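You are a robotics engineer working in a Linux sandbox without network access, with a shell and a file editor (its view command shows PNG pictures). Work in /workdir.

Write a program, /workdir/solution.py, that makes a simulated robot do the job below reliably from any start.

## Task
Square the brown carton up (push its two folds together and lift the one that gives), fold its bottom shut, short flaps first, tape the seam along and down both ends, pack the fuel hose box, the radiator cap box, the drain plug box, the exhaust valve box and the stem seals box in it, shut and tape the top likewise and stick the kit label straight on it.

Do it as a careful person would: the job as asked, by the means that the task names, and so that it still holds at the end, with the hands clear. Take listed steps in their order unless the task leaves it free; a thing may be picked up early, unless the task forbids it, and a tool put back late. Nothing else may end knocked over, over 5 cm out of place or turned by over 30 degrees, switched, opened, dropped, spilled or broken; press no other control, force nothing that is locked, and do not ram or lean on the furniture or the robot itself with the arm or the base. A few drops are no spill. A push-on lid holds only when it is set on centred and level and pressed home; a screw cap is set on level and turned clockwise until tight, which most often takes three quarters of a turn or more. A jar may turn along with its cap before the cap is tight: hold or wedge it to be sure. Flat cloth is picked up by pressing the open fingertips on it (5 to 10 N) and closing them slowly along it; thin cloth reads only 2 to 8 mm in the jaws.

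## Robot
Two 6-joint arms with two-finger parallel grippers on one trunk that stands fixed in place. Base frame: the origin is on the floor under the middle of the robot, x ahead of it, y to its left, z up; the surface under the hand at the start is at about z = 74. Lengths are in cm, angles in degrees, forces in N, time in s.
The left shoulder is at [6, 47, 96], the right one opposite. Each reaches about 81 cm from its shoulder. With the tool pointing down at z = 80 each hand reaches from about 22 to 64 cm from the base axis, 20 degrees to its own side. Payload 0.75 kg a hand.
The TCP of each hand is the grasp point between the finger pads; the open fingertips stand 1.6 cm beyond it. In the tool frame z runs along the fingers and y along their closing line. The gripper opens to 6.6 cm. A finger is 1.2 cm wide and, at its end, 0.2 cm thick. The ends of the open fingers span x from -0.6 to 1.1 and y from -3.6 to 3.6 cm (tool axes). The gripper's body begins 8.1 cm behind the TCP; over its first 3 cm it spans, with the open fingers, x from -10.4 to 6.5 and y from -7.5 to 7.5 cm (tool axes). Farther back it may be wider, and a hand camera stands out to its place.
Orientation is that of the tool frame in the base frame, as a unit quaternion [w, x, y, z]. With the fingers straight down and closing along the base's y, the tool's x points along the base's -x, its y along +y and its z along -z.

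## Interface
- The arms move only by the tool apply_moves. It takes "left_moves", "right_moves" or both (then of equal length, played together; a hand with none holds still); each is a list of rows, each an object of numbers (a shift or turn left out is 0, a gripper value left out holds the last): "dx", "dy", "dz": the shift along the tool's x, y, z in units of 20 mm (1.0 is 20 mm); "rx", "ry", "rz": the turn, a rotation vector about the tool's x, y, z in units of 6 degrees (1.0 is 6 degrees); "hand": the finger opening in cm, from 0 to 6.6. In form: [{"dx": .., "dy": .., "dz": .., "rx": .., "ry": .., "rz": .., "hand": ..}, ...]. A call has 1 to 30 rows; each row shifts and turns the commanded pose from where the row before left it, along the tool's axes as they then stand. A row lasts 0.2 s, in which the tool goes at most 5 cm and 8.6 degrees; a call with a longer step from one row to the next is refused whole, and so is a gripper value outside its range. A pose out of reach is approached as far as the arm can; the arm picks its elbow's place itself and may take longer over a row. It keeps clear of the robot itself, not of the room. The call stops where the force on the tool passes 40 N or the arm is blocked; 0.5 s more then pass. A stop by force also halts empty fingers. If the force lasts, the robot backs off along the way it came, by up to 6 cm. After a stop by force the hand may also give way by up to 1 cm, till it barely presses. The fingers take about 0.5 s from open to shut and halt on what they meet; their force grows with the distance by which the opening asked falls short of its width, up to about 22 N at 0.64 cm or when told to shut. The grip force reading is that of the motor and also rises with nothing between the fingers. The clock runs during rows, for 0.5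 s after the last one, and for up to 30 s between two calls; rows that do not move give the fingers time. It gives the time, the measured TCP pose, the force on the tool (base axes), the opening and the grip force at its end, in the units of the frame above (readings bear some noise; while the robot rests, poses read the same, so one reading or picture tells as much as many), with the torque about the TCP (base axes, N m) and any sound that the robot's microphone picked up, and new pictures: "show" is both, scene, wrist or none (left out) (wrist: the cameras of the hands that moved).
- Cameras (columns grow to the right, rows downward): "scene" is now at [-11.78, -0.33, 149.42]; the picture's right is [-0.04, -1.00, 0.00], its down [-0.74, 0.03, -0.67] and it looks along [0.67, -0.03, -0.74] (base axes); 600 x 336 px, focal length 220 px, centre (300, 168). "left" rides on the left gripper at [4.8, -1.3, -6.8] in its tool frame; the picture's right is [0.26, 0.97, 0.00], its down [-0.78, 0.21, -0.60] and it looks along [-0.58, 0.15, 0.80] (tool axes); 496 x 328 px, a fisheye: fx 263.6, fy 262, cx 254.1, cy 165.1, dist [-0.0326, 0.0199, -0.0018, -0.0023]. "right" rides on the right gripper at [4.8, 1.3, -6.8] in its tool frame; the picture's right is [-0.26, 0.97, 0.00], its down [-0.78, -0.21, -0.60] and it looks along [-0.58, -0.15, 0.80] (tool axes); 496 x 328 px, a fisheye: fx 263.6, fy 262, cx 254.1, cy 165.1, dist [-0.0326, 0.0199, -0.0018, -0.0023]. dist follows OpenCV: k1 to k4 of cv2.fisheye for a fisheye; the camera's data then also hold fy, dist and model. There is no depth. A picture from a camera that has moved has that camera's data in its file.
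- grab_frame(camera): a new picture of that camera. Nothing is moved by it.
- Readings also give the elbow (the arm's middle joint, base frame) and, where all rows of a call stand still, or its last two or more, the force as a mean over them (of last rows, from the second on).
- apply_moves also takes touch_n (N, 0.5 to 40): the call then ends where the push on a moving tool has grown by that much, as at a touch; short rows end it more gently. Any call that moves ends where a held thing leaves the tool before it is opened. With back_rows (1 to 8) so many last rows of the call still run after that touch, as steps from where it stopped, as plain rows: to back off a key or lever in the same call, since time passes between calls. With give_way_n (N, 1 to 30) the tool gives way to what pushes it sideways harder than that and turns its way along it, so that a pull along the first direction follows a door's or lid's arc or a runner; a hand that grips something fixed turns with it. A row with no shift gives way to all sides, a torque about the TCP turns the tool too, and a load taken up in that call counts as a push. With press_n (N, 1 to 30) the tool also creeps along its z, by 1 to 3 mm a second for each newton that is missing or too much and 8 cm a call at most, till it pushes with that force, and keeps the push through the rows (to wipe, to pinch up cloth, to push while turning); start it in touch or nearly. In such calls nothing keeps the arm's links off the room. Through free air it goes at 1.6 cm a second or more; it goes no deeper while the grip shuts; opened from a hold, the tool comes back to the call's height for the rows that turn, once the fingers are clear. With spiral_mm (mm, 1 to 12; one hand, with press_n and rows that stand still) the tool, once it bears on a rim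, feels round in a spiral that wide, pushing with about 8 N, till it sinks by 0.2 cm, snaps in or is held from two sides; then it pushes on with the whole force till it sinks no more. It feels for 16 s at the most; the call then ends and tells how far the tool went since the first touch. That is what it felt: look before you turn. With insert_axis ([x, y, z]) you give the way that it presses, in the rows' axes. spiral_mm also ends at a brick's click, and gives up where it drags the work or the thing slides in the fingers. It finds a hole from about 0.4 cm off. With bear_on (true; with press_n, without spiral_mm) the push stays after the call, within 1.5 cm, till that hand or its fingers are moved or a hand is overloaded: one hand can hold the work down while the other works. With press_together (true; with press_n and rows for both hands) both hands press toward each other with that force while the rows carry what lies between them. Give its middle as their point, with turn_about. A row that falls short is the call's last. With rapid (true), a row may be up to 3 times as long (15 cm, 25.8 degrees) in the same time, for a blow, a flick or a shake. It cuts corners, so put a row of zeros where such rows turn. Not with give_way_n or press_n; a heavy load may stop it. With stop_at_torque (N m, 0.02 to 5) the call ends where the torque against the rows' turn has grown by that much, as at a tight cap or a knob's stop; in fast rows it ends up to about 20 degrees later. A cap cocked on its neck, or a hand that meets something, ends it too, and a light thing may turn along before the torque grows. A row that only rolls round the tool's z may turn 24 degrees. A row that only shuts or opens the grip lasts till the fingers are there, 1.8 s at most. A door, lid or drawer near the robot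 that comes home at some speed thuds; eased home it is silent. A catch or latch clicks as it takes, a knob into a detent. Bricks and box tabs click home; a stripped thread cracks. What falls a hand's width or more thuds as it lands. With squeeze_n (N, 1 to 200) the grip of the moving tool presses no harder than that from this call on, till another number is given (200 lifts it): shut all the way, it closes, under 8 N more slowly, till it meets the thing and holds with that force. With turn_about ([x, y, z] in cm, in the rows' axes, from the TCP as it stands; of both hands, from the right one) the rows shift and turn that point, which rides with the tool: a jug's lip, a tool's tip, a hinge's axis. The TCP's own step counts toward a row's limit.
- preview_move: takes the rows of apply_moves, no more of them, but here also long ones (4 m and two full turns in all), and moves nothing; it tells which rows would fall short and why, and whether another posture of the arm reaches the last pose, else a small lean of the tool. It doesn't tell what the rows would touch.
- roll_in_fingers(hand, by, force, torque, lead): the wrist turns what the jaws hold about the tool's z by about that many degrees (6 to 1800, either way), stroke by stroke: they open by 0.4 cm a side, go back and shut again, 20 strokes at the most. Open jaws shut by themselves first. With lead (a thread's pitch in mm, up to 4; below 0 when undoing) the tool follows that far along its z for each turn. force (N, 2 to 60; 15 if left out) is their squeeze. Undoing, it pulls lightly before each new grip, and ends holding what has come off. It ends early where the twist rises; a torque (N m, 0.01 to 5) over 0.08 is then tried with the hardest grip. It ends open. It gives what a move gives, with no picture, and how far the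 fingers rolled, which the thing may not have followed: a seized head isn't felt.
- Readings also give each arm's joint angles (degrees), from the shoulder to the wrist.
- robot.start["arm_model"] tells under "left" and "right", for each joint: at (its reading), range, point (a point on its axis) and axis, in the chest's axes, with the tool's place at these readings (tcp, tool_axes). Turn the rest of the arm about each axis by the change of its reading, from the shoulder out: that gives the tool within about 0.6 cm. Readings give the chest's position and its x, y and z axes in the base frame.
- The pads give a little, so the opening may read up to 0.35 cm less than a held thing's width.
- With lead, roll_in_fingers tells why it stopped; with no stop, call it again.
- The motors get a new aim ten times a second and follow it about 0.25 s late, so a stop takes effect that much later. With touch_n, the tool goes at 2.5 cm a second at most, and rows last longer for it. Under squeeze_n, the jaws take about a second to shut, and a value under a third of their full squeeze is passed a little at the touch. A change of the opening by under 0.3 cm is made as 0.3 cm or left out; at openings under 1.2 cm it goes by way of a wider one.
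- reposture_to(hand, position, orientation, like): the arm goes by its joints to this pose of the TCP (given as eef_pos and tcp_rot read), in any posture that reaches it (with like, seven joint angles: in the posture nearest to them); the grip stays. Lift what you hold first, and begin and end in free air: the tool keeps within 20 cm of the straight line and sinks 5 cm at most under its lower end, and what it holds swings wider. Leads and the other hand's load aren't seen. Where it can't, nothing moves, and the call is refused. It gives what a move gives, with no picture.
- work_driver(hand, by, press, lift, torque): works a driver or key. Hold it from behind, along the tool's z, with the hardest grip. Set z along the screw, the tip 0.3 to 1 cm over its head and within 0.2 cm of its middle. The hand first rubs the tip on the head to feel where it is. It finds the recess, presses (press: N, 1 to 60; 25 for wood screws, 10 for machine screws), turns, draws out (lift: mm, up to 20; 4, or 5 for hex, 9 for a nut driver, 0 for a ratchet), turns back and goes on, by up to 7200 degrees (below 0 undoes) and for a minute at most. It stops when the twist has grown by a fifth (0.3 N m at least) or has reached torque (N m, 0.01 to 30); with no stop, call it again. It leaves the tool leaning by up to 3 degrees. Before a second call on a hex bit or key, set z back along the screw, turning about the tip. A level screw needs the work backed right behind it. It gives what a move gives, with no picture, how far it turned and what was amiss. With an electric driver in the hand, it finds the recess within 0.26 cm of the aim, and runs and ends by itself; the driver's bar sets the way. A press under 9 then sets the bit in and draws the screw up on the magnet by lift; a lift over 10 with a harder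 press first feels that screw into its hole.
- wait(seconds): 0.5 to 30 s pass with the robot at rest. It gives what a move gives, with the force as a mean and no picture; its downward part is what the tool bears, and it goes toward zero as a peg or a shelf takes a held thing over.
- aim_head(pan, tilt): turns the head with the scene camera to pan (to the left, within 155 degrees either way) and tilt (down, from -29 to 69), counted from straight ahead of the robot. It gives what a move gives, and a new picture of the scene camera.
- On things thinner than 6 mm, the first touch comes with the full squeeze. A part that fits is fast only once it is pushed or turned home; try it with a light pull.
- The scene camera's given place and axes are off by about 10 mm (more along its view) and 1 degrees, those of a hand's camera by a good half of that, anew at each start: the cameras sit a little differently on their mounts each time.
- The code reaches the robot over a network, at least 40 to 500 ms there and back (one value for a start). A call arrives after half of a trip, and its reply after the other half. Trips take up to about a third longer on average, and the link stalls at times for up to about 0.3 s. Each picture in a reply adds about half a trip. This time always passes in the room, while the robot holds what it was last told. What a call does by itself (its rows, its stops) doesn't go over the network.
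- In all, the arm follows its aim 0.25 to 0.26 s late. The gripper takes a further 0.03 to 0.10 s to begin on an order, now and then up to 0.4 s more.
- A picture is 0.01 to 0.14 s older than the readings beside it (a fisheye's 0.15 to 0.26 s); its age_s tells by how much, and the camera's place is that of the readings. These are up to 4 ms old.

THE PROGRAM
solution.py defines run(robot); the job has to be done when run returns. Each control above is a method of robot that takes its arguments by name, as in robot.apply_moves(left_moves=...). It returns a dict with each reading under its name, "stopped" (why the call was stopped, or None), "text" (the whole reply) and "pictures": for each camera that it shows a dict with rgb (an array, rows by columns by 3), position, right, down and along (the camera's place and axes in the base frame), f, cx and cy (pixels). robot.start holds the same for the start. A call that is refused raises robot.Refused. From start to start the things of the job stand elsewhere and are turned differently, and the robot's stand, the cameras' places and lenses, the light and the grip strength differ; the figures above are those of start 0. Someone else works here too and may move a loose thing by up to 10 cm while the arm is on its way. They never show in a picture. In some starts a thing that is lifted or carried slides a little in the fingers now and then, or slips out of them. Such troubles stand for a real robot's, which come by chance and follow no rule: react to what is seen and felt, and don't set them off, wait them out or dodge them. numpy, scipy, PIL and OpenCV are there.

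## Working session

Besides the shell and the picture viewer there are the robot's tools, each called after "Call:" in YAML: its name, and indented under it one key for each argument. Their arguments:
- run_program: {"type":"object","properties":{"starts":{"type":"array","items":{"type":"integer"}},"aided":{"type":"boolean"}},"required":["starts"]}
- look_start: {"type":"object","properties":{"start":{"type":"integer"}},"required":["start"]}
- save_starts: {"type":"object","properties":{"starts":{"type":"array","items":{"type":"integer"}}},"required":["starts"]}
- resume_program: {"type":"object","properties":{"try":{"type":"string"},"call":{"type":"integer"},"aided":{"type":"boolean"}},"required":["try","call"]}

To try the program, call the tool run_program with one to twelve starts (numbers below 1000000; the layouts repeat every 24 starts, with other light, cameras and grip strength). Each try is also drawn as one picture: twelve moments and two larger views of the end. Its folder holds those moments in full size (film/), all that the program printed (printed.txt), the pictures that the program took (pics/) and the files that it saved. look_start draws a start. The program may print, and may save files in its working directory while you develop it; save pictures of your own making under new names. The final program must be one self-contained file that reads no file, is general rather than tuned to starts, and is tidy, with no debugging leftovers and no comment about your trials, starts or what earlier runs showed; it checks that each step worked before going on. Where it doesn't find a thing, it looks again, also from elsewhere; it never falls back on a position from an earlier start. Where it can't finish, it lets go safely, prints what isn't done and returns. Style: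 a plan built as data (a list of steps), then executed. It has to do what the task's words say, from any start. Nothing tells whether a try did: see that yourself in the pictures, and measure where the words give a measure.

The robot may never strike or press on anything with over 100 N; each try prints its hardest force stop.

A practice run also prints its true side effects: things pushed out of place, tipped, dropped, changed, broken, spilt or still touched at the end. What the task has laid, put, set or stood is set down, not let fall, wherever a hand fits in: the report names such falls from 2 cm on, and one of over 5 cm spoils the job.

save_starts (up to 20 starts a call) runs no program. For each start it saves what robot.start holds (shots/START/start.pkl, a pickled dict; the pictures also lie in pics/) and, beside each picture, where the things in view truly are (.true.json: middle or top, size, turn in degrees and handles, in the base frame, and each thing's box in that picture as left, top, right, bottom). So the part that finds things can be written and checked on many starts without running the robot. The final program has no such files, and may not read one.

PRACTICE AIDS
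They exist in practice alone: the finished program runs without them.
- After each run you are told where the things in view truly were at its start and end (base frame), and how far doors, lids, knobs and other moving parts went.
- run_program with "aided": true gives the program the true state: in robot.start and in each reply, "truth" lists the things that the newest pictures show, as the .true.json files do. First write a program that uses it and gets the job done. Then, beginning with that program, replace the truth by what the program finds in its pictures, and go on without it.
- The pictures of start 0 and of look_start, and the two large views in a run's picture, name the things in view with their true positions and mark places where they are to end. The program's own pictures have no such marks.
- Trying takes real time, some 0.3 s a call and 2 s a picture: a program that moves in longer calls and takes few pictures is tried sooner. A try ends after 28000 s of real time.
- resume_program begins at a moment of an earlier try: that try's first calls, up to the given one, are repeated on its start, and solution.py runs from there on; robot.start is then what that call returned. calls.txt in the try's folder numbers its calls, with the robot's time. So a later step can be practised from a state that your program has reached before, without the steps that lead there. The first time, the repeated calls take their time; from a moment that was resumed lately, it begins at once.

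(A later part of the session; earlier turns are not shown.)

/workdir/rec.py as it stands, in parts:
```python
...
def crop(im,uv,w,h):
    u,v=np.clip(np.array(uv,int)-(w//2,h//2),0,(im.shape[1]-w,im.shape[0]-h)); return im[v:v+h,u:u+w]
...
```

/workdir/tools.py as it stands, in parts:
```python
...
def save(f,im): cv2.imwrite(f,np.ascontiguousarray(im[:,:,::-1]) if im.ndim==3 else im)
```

Call:
run_program:
  starts: [5004,4995,4996,4997,4998,5003,5005,5006]

```text
start 5004: the program ran to its end; ended at 1146 s after 563 calls; force stops 0; side effects: none; picture: runs/135_start5004/film.png
truly, at the start (base frame, cm): brown carton middle [34.4, 8.9, 74.2], turned -81.0 degrees; fuel hose box middle [46.9, 27.6, 76.0], turned 152.0 degrees; brown carton inside top [30.0, 8.2, 82.8], turned -81.0 degrees; radiator cap box middle [44.8, 45.4, 76.0], turned -115.0 degrees; drain plug box middle [32.7, 30.0, 75.3], turned -56.0 degrees; exhaust valve box middle [63.5, 33.6, 75.4], turned 7.0 degrees; stem seals box middle [59.6, 40.6, 75.1], turned 93.0 degrees; kit label middle [56.4, -36.2, 81.5], turned -105.0 degrees; brown carton back bottom flap middle [27.9, -9.3, 75.2], turned to 0.0 degrees (shut 90.0, open 0.0); brown carton front bottom flap middle [25.2, 7.4, 74.2], turned to 0.0 degrees (shut 90.0, open 0.0); brown carton back wall middle [37.1, -7.9, 75.2], turned to 178.0 degrees (shut 90.0, open 0.0); brown carton left bottom flap middle [25.0, 11.0, 74.9], turned to 0.0 degrees (shut 90.0, open 0.0); brown carton left wall middle [33.9, 12.4, 74.9], turned to 2.0 degrees (shut 90.0, open 0.0); brown carton back top flap middle [46.4, -6.4, 75.2], turned to 0.0 degrees (shut 90.0, open 0.0); brown carton front top flap middle [43.7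, 10.4, 74.2], turned to 0.0 degrees (shut 90.0, open 0.0); brown carton left top flap middle [42.8, 13.8, 74.9], turned to 0.0 degrees (shut 90.0, open 0.0)
truly, at the end (base frame, cm): brown carton middle [40.6, -2.2, 79.2], turned -39.0 degrees; fuel hose box middle [33.8, -8.7, 76.5], turned -128.0 degrees; brown carton inside top [35.1, -8.9, 74.8], turned -39.0 degrees; radiator cap box middle [28.5, -4.7, 79.3], turned -128.0 degrees; drain plug box middle [29.0, -4.8, 76.0], turned 52.0 degrees; exhaust valve box middle [37.2, -11.6, 76.0], turned 52.0 degrees; stem seals box middle [34.5, -8.7, 79.6], turned -128.0 degrees; kit label middle [32.8, -12.3, 84.5], turned -130.0 degrees; brown carton back top flap middle [32.8, -12.6, 84.3], turned to 90.2 degrees (shut 90.0, open 0.0); brown carton right top flap middle [41.3, -14.2, 83.5], turned to 95.6 degrees (shut 90.0, open 0.0); brown carton back wall middle [30.0, -16.0, 79.2], turned to 92.1 degrees (shut 90.0, open 0.0); red tape gun middle [43.3, -42.6, 76.9], turned 89.0 degrees; brown carton right wall middle [44.7, -16.8, 79.2], turned to 87.9 degrees (shut 90.0, open 0.0); brown carton front top flap middle [37.8, -5.5, 84.3], turned to 90.2 degrees (shut 90.0, open 0.0); brown carton left top flap middle [29.3, -4.0, 83.9], turned to 90.0 degrees (shut 90.0, open 0.0); brown carton right bottom flap middle [41.3, -14.2, 74.5], turned to 89.7 degrees (shut 90.0, open 0.0)
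truly, parts that move: brown carton back bottom flap turns from 90 (shut) to 0 (open) degrees: 0 at the start, -4.7 to 90.5 on the way, 90 at the end; brown carton front bottom flap turns from 90 (shut) to 0 (open) degrees: 0 at the start, -1.5 to 90.7 on the way, 90 at the end; brown carton back wall turns from 90 (shut) to 0 (open) degrees: 178 at the start, 68.8 to 178 on the way, 92.1 at the end; brown carton left bottom flap turns from 90 (shut) to 0 (open) degrees: 0 at the start, -10.7 to 165.4 on the way, 89.7 at the end; brown carton left wall turns from 90 (shut) to 0 (open) degrees: 2 at the start, 2 to 111.2 on the way, 87.9 at the end; brown carton back top flap turns from 90 (shut) to 0 (open) degrees: 0 at the start, -59.7 to 90.4 on the way, 90.2 at the end; brown carton front top flap turns from 90 (shut) to 0 (open) degrees: 0 at the start, -63.1 to 90.3 on the way, 90.2 at the end; brown carton left top flap turns from 90 (shut) to 0 (open) degrees: 0 at the start, -68 to 102.7 on the way, 90 at the end
The job is done.

start 4995: the program ran to its end; ended at 1389 s after 581 calls; force stops 0; side effects: none; picture: runs/135_start4995/film.png
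truly, at the start (base frame, cm): brown carton middle [38.8, 0.4, 74.2], turned -76.0 degrees; fuel hose box middle [40.0, 21.4, 76.0], turned -174.0 degrees; brown carton inside top [34.5, -0.6, 82.8], turned -76.0 degrees; radiator cap box middle [31.7, 35.6, 76.0], turned 22.0 degrees; drain plug box middle [61.4, 11.3, 75.3], turned 73.0 degrees; exhaust valve box middle [54.6, 27.9, 75.4], turned 59.0 degrees; stem seals box middle [44.1, 43.0, 75.1], turned -155.0 degrees; kit label middle [48.5, -48.3, 81.5], turned -82.0 degrees; brown carton front bottom flap middle [29.7, -1.8, 74.2], turned to 0.0 degrees (shut 90.0, open 0.0); brown carton left bottom flap middle [29.2, 1.7, 74.9], turned to 0.0 degrees (shut 90.0, open 0.0); brown carton back bottom flap middle [33.8, -18.3, 75.2], turned to 0.0 degrees (shut 90.0, open 0.0); brown carton left wall middle [37.9, 3.8, 74.9], turned to 2.0 degrees (shut 90.0, open 0.0); brown carton left top flap middle [46.7, 6.0, 74.9], turned to 0.0 degrees (shut 90.0, open 0.0); brown carton back wall middle [42.9, -16.1, 75.2], turned to 178.0 degrees (shut 90.0, open 0.0); brown carton front top flap middle [47.9, 2.7, 74.2], turned to 0.0 degrees (shut 90.0, open 0.0); brown carton back top flap middle [52.0, -13.8, 75.2], turned to 0.0 degrees (shut 90.0, open 0.0)
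truly, at the end (base frame, cm): brown carton middle [40.2, -2.6, 79.2], turned -40.0 degrees; fuel hose box middle [33.1, -9.4, 76.5], turned -130.0 degrees; brown carton inside top [34.6, -9.3, 74.8], turned -40.0 degrees; radiator cap box middle [28.3, -5.3, 79.3], turned 51.0 degrees; drain plug box middle [28.4, -5.4, 76.0], turned 50.0 degrees; exhaust valve box middle [36.3, -12.1, 76.0], turned 51.0 degrees; stem seals box middle [33.6, -9.9, 79.6], turned -130.0 degrees; kit label middle [31.4, -12.7, 84.5], turned -130.0 degrees; brown carton back top flap middle [32.1, -12.9, 84.3], turned to 90.0 degrees (shut 90.0, open 0.0); brown carton right top flap middle [40.8, -14.6, 83.3], turned to 98.2 degrees (shut 90.0, open 0.0); brown carton back wall middle [29.4, -16.2, 79.2], turned to 91.6 degrees (shut 90.0, open 0.0); brown carton right wall middle [44.1, -17.2, 79.2], turned to 88.4 degrees (shut 90.0, open 0.0); red tape gun middle [33.1, -52.6, 76.9], turned 96.0 degrees; brown carton front top flap middle [37.4, -5.9, 84.3], turned to 90.2 degrees (shut 90.0, open 0.0); brown carton left top flap middle [28.8, -4.3, 83.9], turned to 89.9 degrees (shut 90.0, open 0.0); brown carton back bottom flap middle [32.1, -12.9, 74.2], turned to 90.0 degrees (shut 90.0, open 0.0)
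truly, parts that move: brown carton front bottom flap turns from 90 (shut) to 0 (open) degrees: 0 at the start, -1.5 to 90.5 on the way, 90 at the end; brown carton left bottom flap turns from 90 (shut) to 0 (open) degrees: 0 at the start, -11.1 to 172 on the way, 89.7 at the end; brown carton back bottom flap turns from 90 (shut) to 0 (open) degrees: 0 at the start, -3.7 to 90.6 on the way, 90 at the end; brown carton left wall turns from 90 (shut) to 0 (open) degrees: 2 at the start, 2 to 107.1 on the way, 88.4 at the end; brown carton left top flap turns from 90 (shut) to 0 (open) degrees: 0 at the start, -62.9 to 95.6 on the way, 89.9 at the end; brown carton back wall turns from 90 (shut) to 0 (open) degrees: 178 at the start, 72.9 to 178 on the way, 91.6 at the end; brown carton front top flap turns from 90 (shut) to 0 (open) degrees: 0 at the start, -58 to 90.3 on the way, 90.2 at the end; brown carton back top flap turns from 90 (shut) to 0 (open) degrees: 0 at the start, -58.6 to 90.5 on the way, 90 at the end
The job is done.

start 4996: the program ran to its end; ended at 1321 s after 631 calls; force stops 0; side effects: none; picture: runs/135_start4996/film.png
truly, at the start (base frame, cm): fuel hose box middle [49.8, 21.7, 76.0], turned 117.0 degrees; brown carton inside top [42.7, 2.8, 82.8], turned -106.0 degrees; radiator cap box middle [39.6, 21.4, 76.0], turned 63.0 degrees; drain plug box middle [28.7, 20.7, 75.3], turned 23.0 degrees; exhaust valve box middle [53.4, 35.7, 75.4], turned 96.0 degrees; stem seals box middle [42.4, 34.3, 75.1], turned 178.0 degrees; kit label middle [53.3, -44.9, 81.5], turned -81.0 degrees; brown carton left bottom flap middle [39.3, 7.5, 74.9], turned to 0.0 degrees (shut 90.0, open 0.0); brown carton back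 bottom flap middle [33.4, -12.2, 75.2], turned to 0.0 degrees (shut 90.0, open 0.0); brown carton front bottom flap middle [38.0, 4.2, 74.2], turned to 0.0 degrees (shut 90.0, open 0.0); brown carton left wall middle [48.0, 5.0, 74.9], turned to 2.0 degrees (shut 90.0, open 0.0); brown carton back wall middle [42.4, -14.7, 75.2], turned to 178.0 degrees (shut 90.0, open 0.0); brown carton left top flap middle [56.6, 2.6, 74.9], turned to 0.0 degrees (shut 90.0, open 0.0); brown carton back top flap middle [51.4, -17.3, 75.2], turned to 0.0 degrees (shut 90.0, open 0.0); brown carton front top flap middle [56.0, -0.9, 74.2], turned to 0.0 degrees (shut 90.0, open 0.0)
truly, at the end (base frame, cm): brown carton middle [40.2, -2.1, 79.2], turned -39.0 degrees; fuel hose box middle [33.0, -9.3, 76.5], turned -128.0 degrees; brown carton inside top [34.7, -8.8, 74.8], turned -39.0 degrees; radiator cap box middle [28.2, -5.2, 79.3], turned 51.0 degrees; drain plug box middle [28.2, -5.4, 76.0], turned 51.0 degrees; exhaust valve box middle [36.6, -11.9, 76.0], turned 52.0 degrees; stem seals box middle [33.5, -9.3, 79.6], turned -129.0 degrees; kit label middle [31.8, -12.6, 84.5], turned -129.0 degrees; brown carton back top flap middle [32.3, -12.5, 84.3], turned to 90.1 degrees (shut 90.0, open 0.0); red tape gun middle [37.6, -42.3, 76.9], turned 70.0 degrees; brown carton right top flap middle [40.9, -14.0, 83.9], turned to 89.9 degrees (shut 90.0, open 0.0); brown carton back wall middle [29.6, -15.8, 79.2], turned to 91.5 degrees (shut 90.0, open 0.0); brown carton right wall middle [44.3, -16.7, 79.2], turned to 88.5 degrees (shut 90.0, open 0.0); brown carton front top flap middle [37.5, -5.5, 84.3], turned to 90.2 degrees (shut 90.0, open 0.0); brown carton left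 top flap middle [28.8, -3.9, 83.9], turned to 89.9 degrees (shut 90.0, open 0.0); brown carton back bottom flap middle [32.3, -12.5, 74.2], turned to 90.0 degrees (shut 90.0, open 0.0)
truly, parts that move: brown carton left bottom flap turns from 90 (shut) to 0 (open) degrees: 0 at the start, -10.4 to 165 on the way, 89.7 at the end; brown carton back bottom flap turns from 90 (shut) to 0 (open) degrees: 0 at the start, -5.6 to 90.5 on the way, 90 at the end; brown carton front bottom flap turns from 90 (shut) to 0 (open) degrees: 0 at the start, -1.5 to 90.5 on the way, 90 at the end; brown carton left wall turns from 90 (shut) to 0 (open) degrees: 2 at the start, 2 to 111.2 on the way, 88.5 at the end; brown carton back wall turns from 90 (shut) to 0 (open) degrees: 178 at the start, 68.8 to 178 on the way, 91.5 at the end; brown carton left top flap turns from 90 (shut) to 0 (open) degrees: 0 at the start, -61.4 to 96.3 on the way, 89.9 at the end; brown carton back top flap turns from 90 (shut) to 0 (open) degrees: 0 at the start, -61.6 to 90.3 on the way, 90.1 at the end; brown carton front top flap turns from 90 (shut) to 0 (open) degrees: 0 at the start, -58.1 to 90.3 on the way, 90.2 at the end
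Trouble trying to make room for the carton: the held thing slipped out.
Trouble trying to make room for the carton: the held thing slipped out.
The job is done.

start 4997: the program ran to its end; ended at 1215 s after 596 calls; force stops 0; side effects: none; picture: runs/135_start4997/film.png
truly, at the start (base frame, cm): brown carton middle [38.5, 8.5, 74.2], turned -90.0 degrees; fuel hose box middle [31.5, 28.2, 76.0], turned 21.0 degrees; brown carton inside top [34.0, 8.5, 82.8], turned -90.0 degrees; radiator cap box middle [42.8, 32.2, 76.0], turned 180.0 degrees; drain plug box middle [57.0, 28.3, 75.3], turned -42.0 degrees; exhaust valve box middle [46.1, 44.4, 75.4], turned -96.0 degrees; stem seals box middle [26.6, 38.4, 75.1], turned 62.0 degrees; kit label middle [53.5, -40.5, 81.5], turned -90.0 degrees; brown carton back bottom flap middle [29.1, -8.5, 75.2], turned to 0.0 degrees (shut 90.0, open 0.0); brown carton back wall middle [38.5, -8.5, 75.2], turned to 178.0 degrees (shut 90.0, open 0.0); brown carton front bottom flap middle [29.1, 8.5, 74.2], turned to 0.0 degrees (shut 90.0, open 0.0); brown carton left bottom flap middle [29.5, 12.0, 74.9], turned to 0.0 degrees (shut 90.0, open 0.0); brown carton left wall middle [38.5, 12.0, 74.9], turned to 2.0 degrees (shut 90.0, open 0.0); brown carton back top flap middle [47.9, -8.5, 75.2], turned to 0.0 degrees (shut 90.0, open 0.0); brown carton front top flap middle [47.9, 8.5, 74.2], turned to 0.0 degrees (shut 90.0, open 0.0); brown carton left top flap middle [47.5, 12.0, 74.9], turned to 0.0 degrees (shut 90.0, open 0.0)
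truly, at the end (base frame, cm): brown carton middle [40.7, -0.6, 79.2], turned -39.0 degrees; fuel hose box middle [33.8, -7.8, 76.5], turned 52.0 degrees; brown carton inside top [35.2, -7.4, 74.8], turned -39.0 degrees; radiator cap box middle [29.2, -3.7, 79.3], turned -129.0 degrees; drain plug box middle [29.0, -4.1, 76.0], turned 51.0 degrees; exhaust valve box middle [37.3, -10.2, 76.0], turned -128.0 degrees; stem seals box middle [34.4, -8.1, 79.6], turned 52.0 degrees; kit label middle [32.3, -10.7, 84.5], turned -130.0 degrees; red tape gun middle [29.6, -39.5, 76.9], turned 91.0 degrees; brown carton back top flap middle [33.0, -11.2, 84.3], turned to 90.1 degrees (shut 90.0, open 0.0); brown carton right top flap middle [41.5, -12.7, 83.9], turned to 90.0 degrees (shut 90.0, open 0.0); brown carton back wall middle [30.3, -14.5, 79.2], turned to 92.2 degrees (shut 90.0, open 0.0); brown carton right wall middle [45.0, -15.3, 79.2], turned to 87.8 degrees (shut 90.0, open 0.0); brown carton front top flap middle [38.0, -4.0, 84.3], turned to 90.2 degrees (shut 90.0, open 0.0); brown carton left top flap middle [29.5, -2.5, 83.9], turned to 89.9 degrees (shut 90.0, open 0.0); brown carton back bottom flap middle [33.0, -11.2, 74.2], turned to 90.0 degrees (shut 90.0, open 0.0)
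truly, parts that move: brown carton back bottom flap turns from 90 (shut) to 0 (open) degrees: 0 at the start, -5.4 to 90.5 on the way, 90 at the end; brown carton back wall turns from 90 (shut) to 0 (open) degrees: 178 at the start, 65.5 to 178 on the way, 92.2 at the end; brown carton front bottom flap turns from 90 (shut) to 0 (open) degrees: 0 at the start, -1.5 to 90.5 on the way, 90 at the end; brown carton left bottom flap turns from 90 (shut) to 0 (open) degrees: 0 at the start, -10.4 to 165.2 on the way, 89.7 at the end; brown carton left wall turns from 90 (shut) to 0 (open) degrees: 2 at the start, 2 to 114.5 on the way, 87.8 at the end; brown carton back top flap turns from 90 (shut) to 0 (open) degrees: 0 at the start, -60 to 90.3 on the way, 90.1 at the end; brown carton front top flap turns from 90 (shut) to 0 (open) degrees: 0 at the start, -57.8 to 90.3 on the way, 90.2 at the end; brown carton left top flap turns from 90 (shut) to 0 (open) degrees: 0 at the start, -63.9 to 96.2 on the way, 89.9 at the end
The job is done.

start 4998: the program ran to its end; ended at 1224 s after 609 calls; force stops 0; side effects: none; picture: runs/135_start4998/film.png
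truly, at the start (base frame, cm): brown carton middle [43.5, -1.5, 74.2], turned -90.0 degrees; fuel hose box middle [44.0, 20.5, 76.0], turned -93.0 degrees; brown carton inside top [39.0, -1.5, 82.8], turned -90.0 degrees; radiator cap box middle [34.8, 38.8, 76.0], turned -96.0 degrees; drain plug box middle [62.0, 18.9, 75.3], turned -63.0 degrees; exhaust valve box middle [52.5, 25.9, 75.4], turned 75.0 degrees; stem seals box middle [42.1, 39.4, 75.1], turned 74.0 degrees; kit label middle [58.5, -50.5, 81.5], turned -90.0 degrees; brown carton back bottom flap middle [34.1, -18.5, 75.2], turned to 0.0 degrees (shut 90.0, open 0.0); brown carton front bottom flap middle [34.1, -1.5, 74.2], turned to 0.0 degrees (shut 90.0, open 0.0); brown carton back wall middle [43.5, -18.5, 75.2], turned to 178.0 degrees (shut 90.0, open 0.0); brown carton left bottom flap middle [34.5, 2.0, 74.9], turned to 0.0 degrees (shut 90.0, open 0.0); brown carton left wall middle [43.5, 2.0, 74.9], turned to 2.0 degrees (shut 90.0, open 0.0); brown carton back top flap middle [52.9, -18.5, 75.2], turned to 0.0 degrees (shut 90.0, open 0.0); brown carton front top flap middle [52.9, -1.5, 74.2], turned to 0.0 degrees (shut 90.0, open 0.0); brown carton left top flap middle [52.5, 2.0, 74.9], turned to 0.0 degrees (shut 90.0, open 0.0)
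truly, at the end (base frame, cm): brown carton middle [41.1, -2.1, 79.2], turned -41.0 degrees; fuel hose box middle [33.6, -8.8, 76.5], turned -129.0 degrees; brown carton inside top [35.4, -8.7, 74.8], turned -41.0 degrees; radiator cap box middle [29.0, -4.5, 79.3], turned 50.0 degrees; drain plug box middle [29.3, -4.7, 76.0], turned 50.0 degrees; exhaust valve box middle [37.3, -11.4, 76.0], turned 50.0 degrees; stem seals box middle [34.1, -8.9, 79.6], turned -130.0 degrees; kit label middle [32.4, -11.8, 84.5], turned -131.0 degrees; brown carton back top flap middle [32.8, -12.2, 84.3], turned to 89.9 degrees (shut 90.0, open 0.0); brown carton right top flap middle [41.5, -14.0, 83.5], turned to 95.2 degrees (shut 90.0, open 0.0); brown carton back wall middle [30.0, -15.5, 79.2], turned to 91.3 degrees (shut 90.0, open 0.0); brown carton right wall middle [44.8, -16.8, 79.2], turned to 88.7 degrees (shut 90.0, open 0.0); red tape gun middle [36.2, -50.5, 76.9], turned 92.0 degrees; brown carton front top flap middle [38.3, -5.4, 84.3], turned to 90.2 degrees (shut 90.0, open 0.0); brown carton left top flap middle [29.7, -3.6, 83.9], turned to 89.9 degrees (shut 90.0, open 0.0); brown carton right bottom flap middle [41.4, -14.0, 74.5], turned to 89.7 degrees (shut 90.0, open 0.0)
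truly, parts that move: brown carton back bottom flap turns from 90 (shut) to 0 (open) degrees: 0 at the start, -4.7 to 90.5 on the way, 90 at the end; brown carton front bottom flap turns from 90 (shut) to 0 (open) degrees: 0 at the start, -1.5 to 90.7 on the way, 90 at the end; brown carton back wall turns from 90 (shut) to 0 (open) degrees: 178 at the start, 68.6 to 178 on the way, 91.3 at the end; brown carton left bottom flap turns from 90 (shut) to 0 (open) degrees: 0 at the start, -10.6 to 166.1 on the way, 89.7 at the end; brown carton left wall turns from 90 (shut) to 0 (open) degrees: 2 at the start, 2 to 111.4 on the way, 88.7 at the end; brown carton back top flap turns from 90 (shut) to 0 (open) degrees: 0 at the start, -59.5 to 90.5 on the way, 89.9 at the end; brown carton front top flap turns from 90 (shut) to 0 (open) degrees: 0 at the start, -61.2 to 90.3 on the way, 90.2 at the end; brown carton left top flap turns from 90 (shut) to 0 (open) degrees: 0 at the start, -66.7 to 97.1 on the way, 89.9 at the end
The job is done.

start 5003: the program ran to its end; ended at 1253 s after 590 calls; force stops 0; side effects: none; picture: runs/135_start5003/film.png
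truly, at the start (base frame, cm): brown carton middle [42.2, 5.7, 74.2], turned -103.0 degrees; fuel hose box middle [52.0, 38.5, 76.0], turned -80.0 degrees; brown carton inside top [37.9, 6.7, 82.8], turned -103.0 degrees; radiator cap box middle [31.4, 49.8, 76.0], turned 28.0 degrees; drain plug box middle [40.8, 37.3, 75.3], turned 167.0 degrees; exhaust valve box middle [64.2, 25.9, 75.4], turned -120.0 degrees; stem seals box middle [60.4, 35.7, 75.1], turned -13.0 degrees; kit label middle [53.4, -29.6, 81.5], turned -91.0 degrees; brown carton back bottom flap middle [29.2, -8.7, 75.2], turned to 0.0 degrees (shut 90.0, open 0.0); brown carton front bottom flap middle [33.1, 7.8, 74.2], turned to 0.0 degrees (shut 90.0, open 0.0); brown carton left bottom flap middle [34.3, 11.2, 74.9], turned to 0.0 degrees (shut 90.0, open 0.0); brown carton back wall middle [38.4, -10.9, 75.2], turned to 178.0 degrees (shut 90.0, open 0.0); brown carton left wall middle [43.0, 9.1, 74.9], turned to 2.0 degrees (shut 90.0, open 0.0); brown carton back top flap middle [47.5, -13.0, 75.2], turned to 0.0 degrees (shut 90.0, open 0.0); brown carton front top flap middle [51.4, 3.5, 74.2], turned to 0.0 degrees (shut 90.0, open 0.0); brown carton left top flap middle [51.8, 7.0, 74.9], turned to 0.0 degrees (shut 90.0, open 0.0)
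truly, at the end (base frame, cm): brown carton middle [40.9, 0.6, 79.2], turned -32.0 degrees; fuel hose box middle [34.5, -7.2, 76.5], turned 59.0 degrees; brown carton inside top [36.3, -6.8, 74.8], turned -32.0 degrees; radiator cap box middle [29.2, -3.9, 79.3], turned 57.0 degrees; drain plug box middle [29.4, -3.8, 76.0], turned -122.0 degrees; exhaust valve box middle [38.4, -9.4, 76.0], turned -123.0 degrees; stem seals box middle [35.1, -7.2, 79.6], turned 58.0 degrees; kit label middle [33.6, -10.3, 84.5], turned -121.0 degrees; red tape gun middle [37.6, -42.8, 76.9], turned 91.0 degrees; brown carton back top flap middle [34.3, -10.7, 84.3], turned to 90.1 degrees (shut 90.0, open 0.0); brown carton back wall middle [32.0, -14.4, 79.2], turned to 91.5 degrees (shut 90.0, open 0.0); brown carton right top flap middle [43.1, -11.2, 83.9], turned to 89.9 degrees (shut 90.0, open 0.0); brown carton right wall middle [46.8, -13.4, 79.2], turned to 88.5 degrees (shut 90.0, open 0.0); brown carton left top flap middle [29.8, -2.7, 83.9], turned to 89.9 degrees (shut 90.0, open 0.0); label feeder middle [56.0, -29.6, 77.7], turned -91.0 degrees; brown carton front top flap middle [38.6, -3.1, 84.3], turned to 90.2 degrees (shut 90.0, open 0.0)
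truly, parts that move: brown carton back bottom flap turns from 90 (shut) to 0 (open) degrees: 0 at the start, -5.5 to 90.3 on the way, 90 at the end; brown carton front bottom flap turns from 90 (shut) to 0 (open) degrees: 0 at the start, -1.5 to 90.3 on the way, 90 at the end; brown carton left bottom flap turns from 90 (shut) to 0 (open) degrees: 0 at the start, -10.8 to 161.9 on the way, 89.7 at the end; brown carton back wall turns from 90 (shut) to 0 (open) degrees: 178 at the start, 70.2 to 178 on the way, 91.5 at the end; brown carton left wall turns from 90 (shut) to 0 (open) degrees: 2 at the start, 2 to 109.8 on the way, 88.5 at the end; brown carton back top flap turns from 90 (shut) to 0 (open) degrees: 0 at the start, -60.9 to 90.3 on the way, 90.1 at the end; brown carton front top flap turns from 90 (shut) to 0 (open) degrees: 0 at the start, -60.3 to 90.3 on the way, 90.2 at the end; brown carton left top flap turns from 90 (shut) to 0 (open) degrees: 0 at the start, -63.5 to 96 on the way, 89.9 at the end
The job is done.

start 5005: the program ran to its end; ended at 1099 s after 577 calls; force stops 0; side effects: none; picture: runs/135_start5005/film.png
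truly, at the start (base frame, cm): brown carton middle [48.3, -0.4, 74.2], turned -107.0 degrees; fuel hose box middle [46.8, 26.3, 76.0], turned 100.0 degrees; brown carton inside top [44.0, 0.8, 82.8], turned -107.0 degrees; radiator cap box middle [36.1, 25.5, 76.0], turned 144.0 degrees; drain plug box middle [27.8, 8.3, 75.3], turned -81.0 degrees; exhaust valve box middle [40.3, 43.5, 75.4], turned -132.0 degrees; stem seals box middle [56.1, 30.4, 75.1], turned -82.0 degrees; kit label middle [50.9, -39.8, 81.5], turned -87.0 degrees; brown carton back bottom flap middle [34.4, -14.0, 75.2], turned to 0.0 degrees (shut 90.0, open 0.0); brown carton front bottom flap middle [39.3, 2.2, 74.2], turned to 0.0 degrees (shut 90.0, open 0.0); brown carton left bottom flap middle [40.7, 5.5, 74.9], turned to 0.0 degrees (shut 90.0, open 0.0); brown carton back wall middle [43.4, -16.7, 75.2], turned to 178.0 degrees (shut 90.0, open 0.0); brown carton left wall middle [49.3, 2.9, 74.9], turned to 2.0 degrees (shut 90.0, open 0.0); brown carton back top flap middle [52.4, -19.4, 75.2], turned to 0.0 degrees (shut 90.0, open 0.0); brown carton front top flap middle [57.3, -3.1, 74.2], turned to 0.0 degrees (shut 90.0, open 0.0); brown carton left top flap middle [57.9, 0.3, 74.9], turned to 0.0 degrees (shut 90.0, open 0.0)
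truly, at the end (base frame, cm): brown carton middle [39.5, -2.7, 79.2], turned -39.0 degrees; fuel hose box middle [32.4, -9.9, 76.5], turned -127.0 degrees; brown carton inside top [34.0, -9.4, 74.8], turned -39.0 degrees; radiator cap box middle [27.4, -5.9, 79.3], turned -129.0 degrees; drain plug box middle [27.3, -6.2, 76.0], turned -130.0 degrees; exhaust valve box middle [35.5, -12.8, 76.0], turned -128.0 degrees; stem seals box middle [32.7, -9.9, 79.6], turned 51.0 degrees; kit label middle [31.1, -13.2, 84.5], turned -130.0 degrees; brown carton back top flap middle [31.7, -13.2, 84.3], turned to 90.1 degrees (shut 90.0, open 0.0); brown carton right top flap middle [40.3, -14.7, 83.4], turned to 96.6 degrees (shut 90.0, open 0.0); brown carton back wall middle [29.0, -16.5, 79.2], turned to 92.0 degrees (shut 90.0, open 0.0); brown carton right wall middle [43.7, -17.3, 79.2], turned to 88.0 degrees (shut 90.0, open 0.0); red tape gun middle [33.7, -53.1, 76.9], turned 79.0 degrees; brown carton front top flap middle [36.7, -6.0, 84.3], turned to 90.2 degrees (shut 90.0, open 0.0); brown carton left top flap middle [28.2, -4.6, 83.9], turned to 90.0 degrees (shut 90.0, open 0.0); brown carton back bottom flap middle [31.7, -13.2, 74.2], turned to 90.0 degrees (shut 90.0, open 0.0)
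truly, parts that move: brown carton back bottom flap turns from 90 (shut) to 0 (open) degrees: 0 at the start, -5.2 to 90.4 on the way, 90 at the end; brown carton front bottom flap turns from 90 (shut) to 0 (open) degrees: 0 at the start, -2.5 to 90.5 on the way, 90 at the end; brown carton left bottom flap turns from 90 (shut) to 0 (open) degrees: 0 at the start, -11.3 to 165.1 on the way, 89.7 at the end; brown carton back wall turns from 90 (shut) to 0 (open) degrees: 178 at the start, 65.1 to 178 on the way, 92 at the end; brown carton left wall turns from 90 (shut) to 0 (open) degrees: 2 at the start, 2 to 114.9 on the way, 88 at the end; brown carton back top flap turns from 90 (shut) to 0 (open) degrees: 0 at the start, -63 to 90.5 on the way, 90.1 at the end; brown carton front top flap turns from 90 (shut) to 0 (open) degrees: 0 at the start, -59.6 to 90.3 on the way, 90.2 at the end; brown carton left top flap turns from 90 (shut) to 0 (open) degrees: 0 at the start, -63.9 to 95.1 on the way, 90 at the end
The job is done.

start 5006: the program ran to its end; ended at 1180 s after 571 calls; force stops 0; side effects: none; picture: runs/135_start5006/film.png
truly, at the start (base frame, cm): fuel hose box middle [38.9, 54.5, 76.0], turned 36.0 degrees; brown carton inside top [39.0, 13.5, 82.8], turned -90.0 degrees; radiator cap box middle [53.1, 38.1, 76.0], turned -91.0 degrees; drain plug box middle [64.7, 33.7, 75.3], turned 153.0 degrees; exhaust valve box middle [33.4, 32.0, 75.4], turned 139.0 degrees; stem seals box middle [28.2, 46.9, 75.1], turned -84.0 degrees; kit label middle [58.5, -35.5, 81.5], turned -90.0 degrees; brown carton back bottom flap middle [34.1, -3.5, 75.2], turned to 0.0 degrees (shut 90.0, open 0.0); brown carton front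 bottom flap middle [34.1, 13.5, 74.2], turned to 0.0 degrees (shut 90.0, open 0.0); brown carton back wall middle [43.5, -3.5, 75.2], turned to 178.0 degrees (shut 90.0, open 0.0); brown carton left bottom flap middle [34.5, 17.0, 74.9], turned to 0.0 degrees (shut 90.0, open 0.0); brown carton left wall middle [43.5, 17.0, 74.9], turned to 2.0 degrees (shut 90.0, open 0.0); brown carton back top flap middle [52.9, -3.5, 75.2], turned to 0.0 degrees (shut 90.0, open 0.0); brown carton front top flap middle [52.9, 13.5, 74.2], turned to 0.0 degrees (shut 90.0, open 0.0); brown carton left top flap middle [52.5, 17.0, 74.9], turned to 0.0 degrees (shut 90.0, open 0.0); red tape gun middle [35.0, -34.6, 76.9], turned 90.0 degrees
truly, at the end (base frame, cm): brown carton middle [41.5, 4.5, 79.2], turned -41.0 degrees; fuel hose box middle [34.3, -2.4, 76.5], turned 48.0 degrees; brown carton inside top [35.9, -2.1, 74.8], turned -41.0 degrees; radiator cap box middle [29.6, 1.9, 79.3], turned -131.0 degrees; drain plug box middle [29.9, 1.9, 76.0], turned -132.0 degrees; exhaust valve box middle [37.4, -5.1, 76.0], turned -132.0 degrees; stem seals box middle [34.6, -2.8, 79.6], turned 49.0 degrees; kit label middle [32.4, -5.1, 84.5], turned -130.0 degrees; red tape gun middle [34.2, -34.6, 76.9], turned 90.0 degrees; brown carton back top flap middle [33.4, -5.7, 84.3], turned to 90.0 degrees (shut 90.0, open 0.0); brown carton right top flap middle [41.9, -7.5, 83.4], turned to 96.9 degrees (shut 90.0, open 0.0); brown carton back wall middle [30.6, -9.0, 79.2], turned to 92.0 degrees (shut 90.0, open 0.0); brown carton left top flap middle [30.2, 3.0, 83.9], turned to 89.9 degrees (shut 90.0, open 0.0); brown carton right wall middle [45.3, -10.3, 79.2], turned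 to 88.0 degrees (shut 90.0, open 0.0); brown carton left wall middle [26.9, 5.7, 79.2], turned to 88.0 degrees (shut 90.0, open 0.0); brown carton front top flap middle [38.7, 1.2, 84.3], turned to 90.2 degrees (shut 90.0, open 0.0)
truly, parts that move: brown carton back bottom flap turns from 90 (shut) to 0 (open) degrees: 0 at the start, -5.3 to 90.5 on the way, 90 at the end; brown carton front bottom flap turns from 90 (shut) to 0 (open) degrees: 0 at the start, -1.7 to 90.5 on the way, 90 at the end; brown carton back wall turns from 90 (shut) to 0 (open) degrees: 178 at the start, 65.9 to 178 on the way, 92 at the end; brown carton left bottom flap turns from 90 (shut) to 0 (open) degrees: 0 at the start, -11.2 to 169 on the way, 89.7 at the end; brown carton left wall turns from 90 (shut) to 0 (open) degrees: 2 at the start, 2 to 114 on the way, 88 at the end; brown carton back top flap turns from 90 (shut) to 0 (open) degrees: 0 at the start, -57.5 to 90.5 on the way, 90 at the end; brown carton front top flap turns from 90 (shut) to 0 (open) degrees: 0 at the start, -60.9 to 90.3 on the way, 90.2 at the end; brown carton left top flap turns from 90 (shut) to 0 (open) degrees: 0 at the start, -65.6 to 95.3 on the way, 89.9 at the end
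The job is done.
```

```bash
cd /workdir && ls runs/135_start4995/ runs/135_start4995/film | head -40 && python3 -c "
from PIL import Image
import glob
for f in sorted(glob.glob('runs/135_start4995/film/*')): print(f, Image.open(f).size)
print(Image.open('runs/135_start4995/film.png').size)"
```

```text
runs/135_start4995/:
calls.txt
film
film.png
pics
printed.txt
solution.py

runs/135_start4995/film:
00_0s.png
01_513s.png
02_656s.png
03_978s.png
04_1103s.png
05_1167s.png
06_1198s.png
07_1221s.png
08_1282s.png
09_1334s.png
10_1385s.png
11_1389s.png
runs/135_start4995/film/00_0s.png (640, 400)
runs/135_start4995/film/01_513s.png (640, 400)
runs/135_start4995/film/02_656s.png (640, 400)
runs/135_start4995/film/03_978s.png (640, 400)
runs/135_start4995/film/04_1103s.png (640, 400)
runs/135_start4995/film/05_1167s.png (640, 400)
runs/135_start4995/film/06_1198s.png (640, 400)
runs/135_start4995/film/07_1221s.png (640, 400)
runs/135_start4995/film/08_1282s.png (640, 400)
runs/135_start4995/film/09_1334s.png (640, 400)
runs/135_start4995/film/10_1385s.png (640, 400)
runs/135_start4995/film/11_1389s.png (640, 400)
(1280, 1000)
```

View /workdir/runs/135_start4995/film.png

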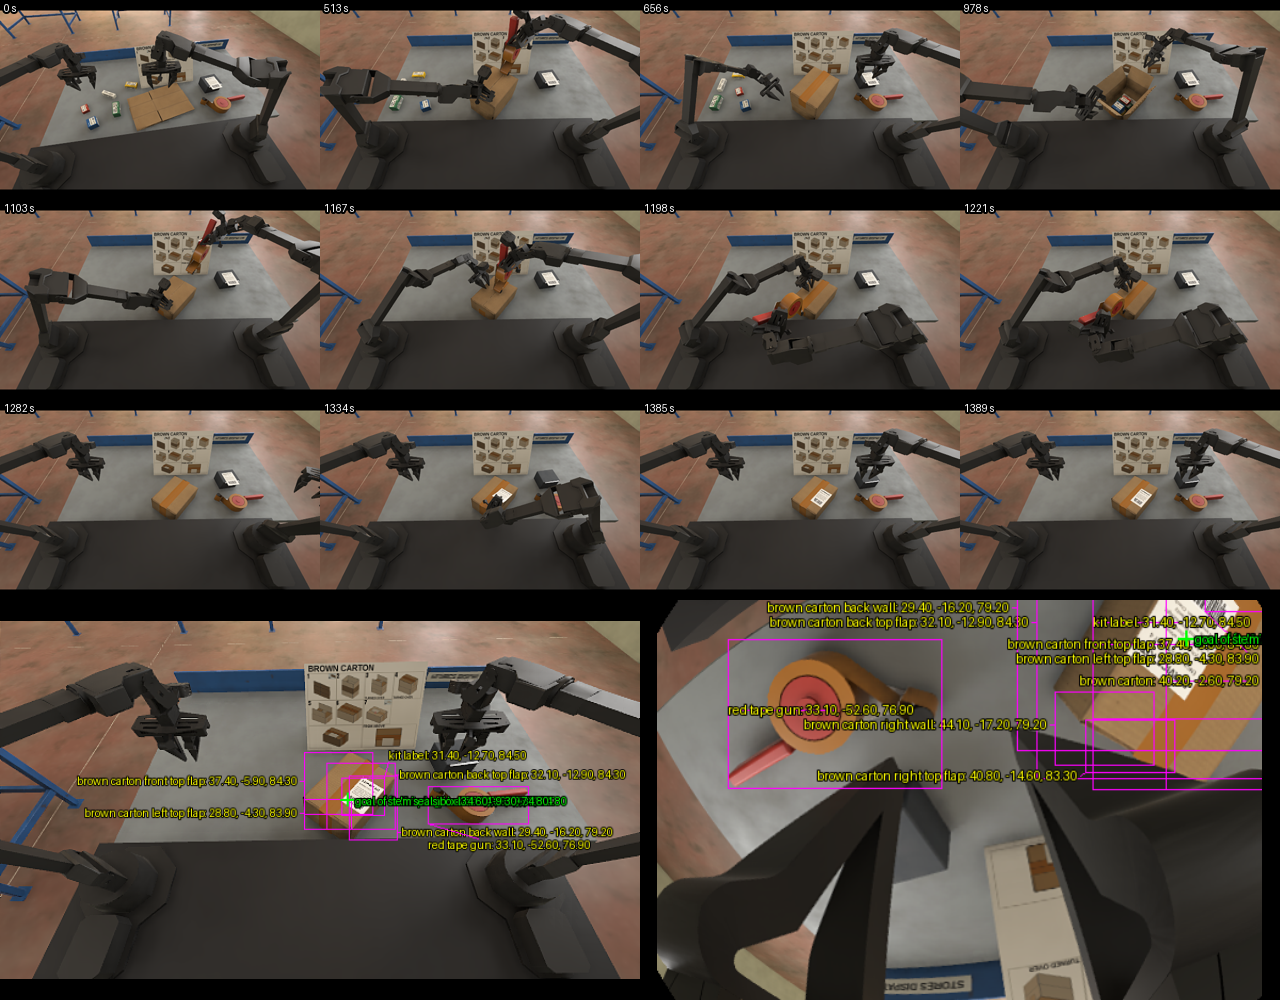

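```bash
cd /workdir && cat > ends.py <<'E'
#!/usr/bin/env python3
import sys,glob
from PIL import Image, ImageDraw
ds=sorted(glob.glob(f'runs/{sys.argv[1]}_start*'))
W,H=400,330
n=len(ds); cols=4; rows=(n+cols-1)//cols
M=Image.new('RGB',(W*cols,H*rows))
for i,d in enumerate(ds):
    f=sorted(glob.glob(d+'/film/*'))[-1]
    im=Image.open(f).convert('RGB').crop((260,120,460,285)).resize((W,H),Image.LANCZOS)
    ImageDraw.Draw(im).text((4,4),d.split('start')[-1],fill='yellow')
    M.paste(im,(W*(i%cols),H*(i//cols)))
M.save('v/a.png')
E
chmod +x ends.py && ./ends.py 135
```

```text
(no output)
```

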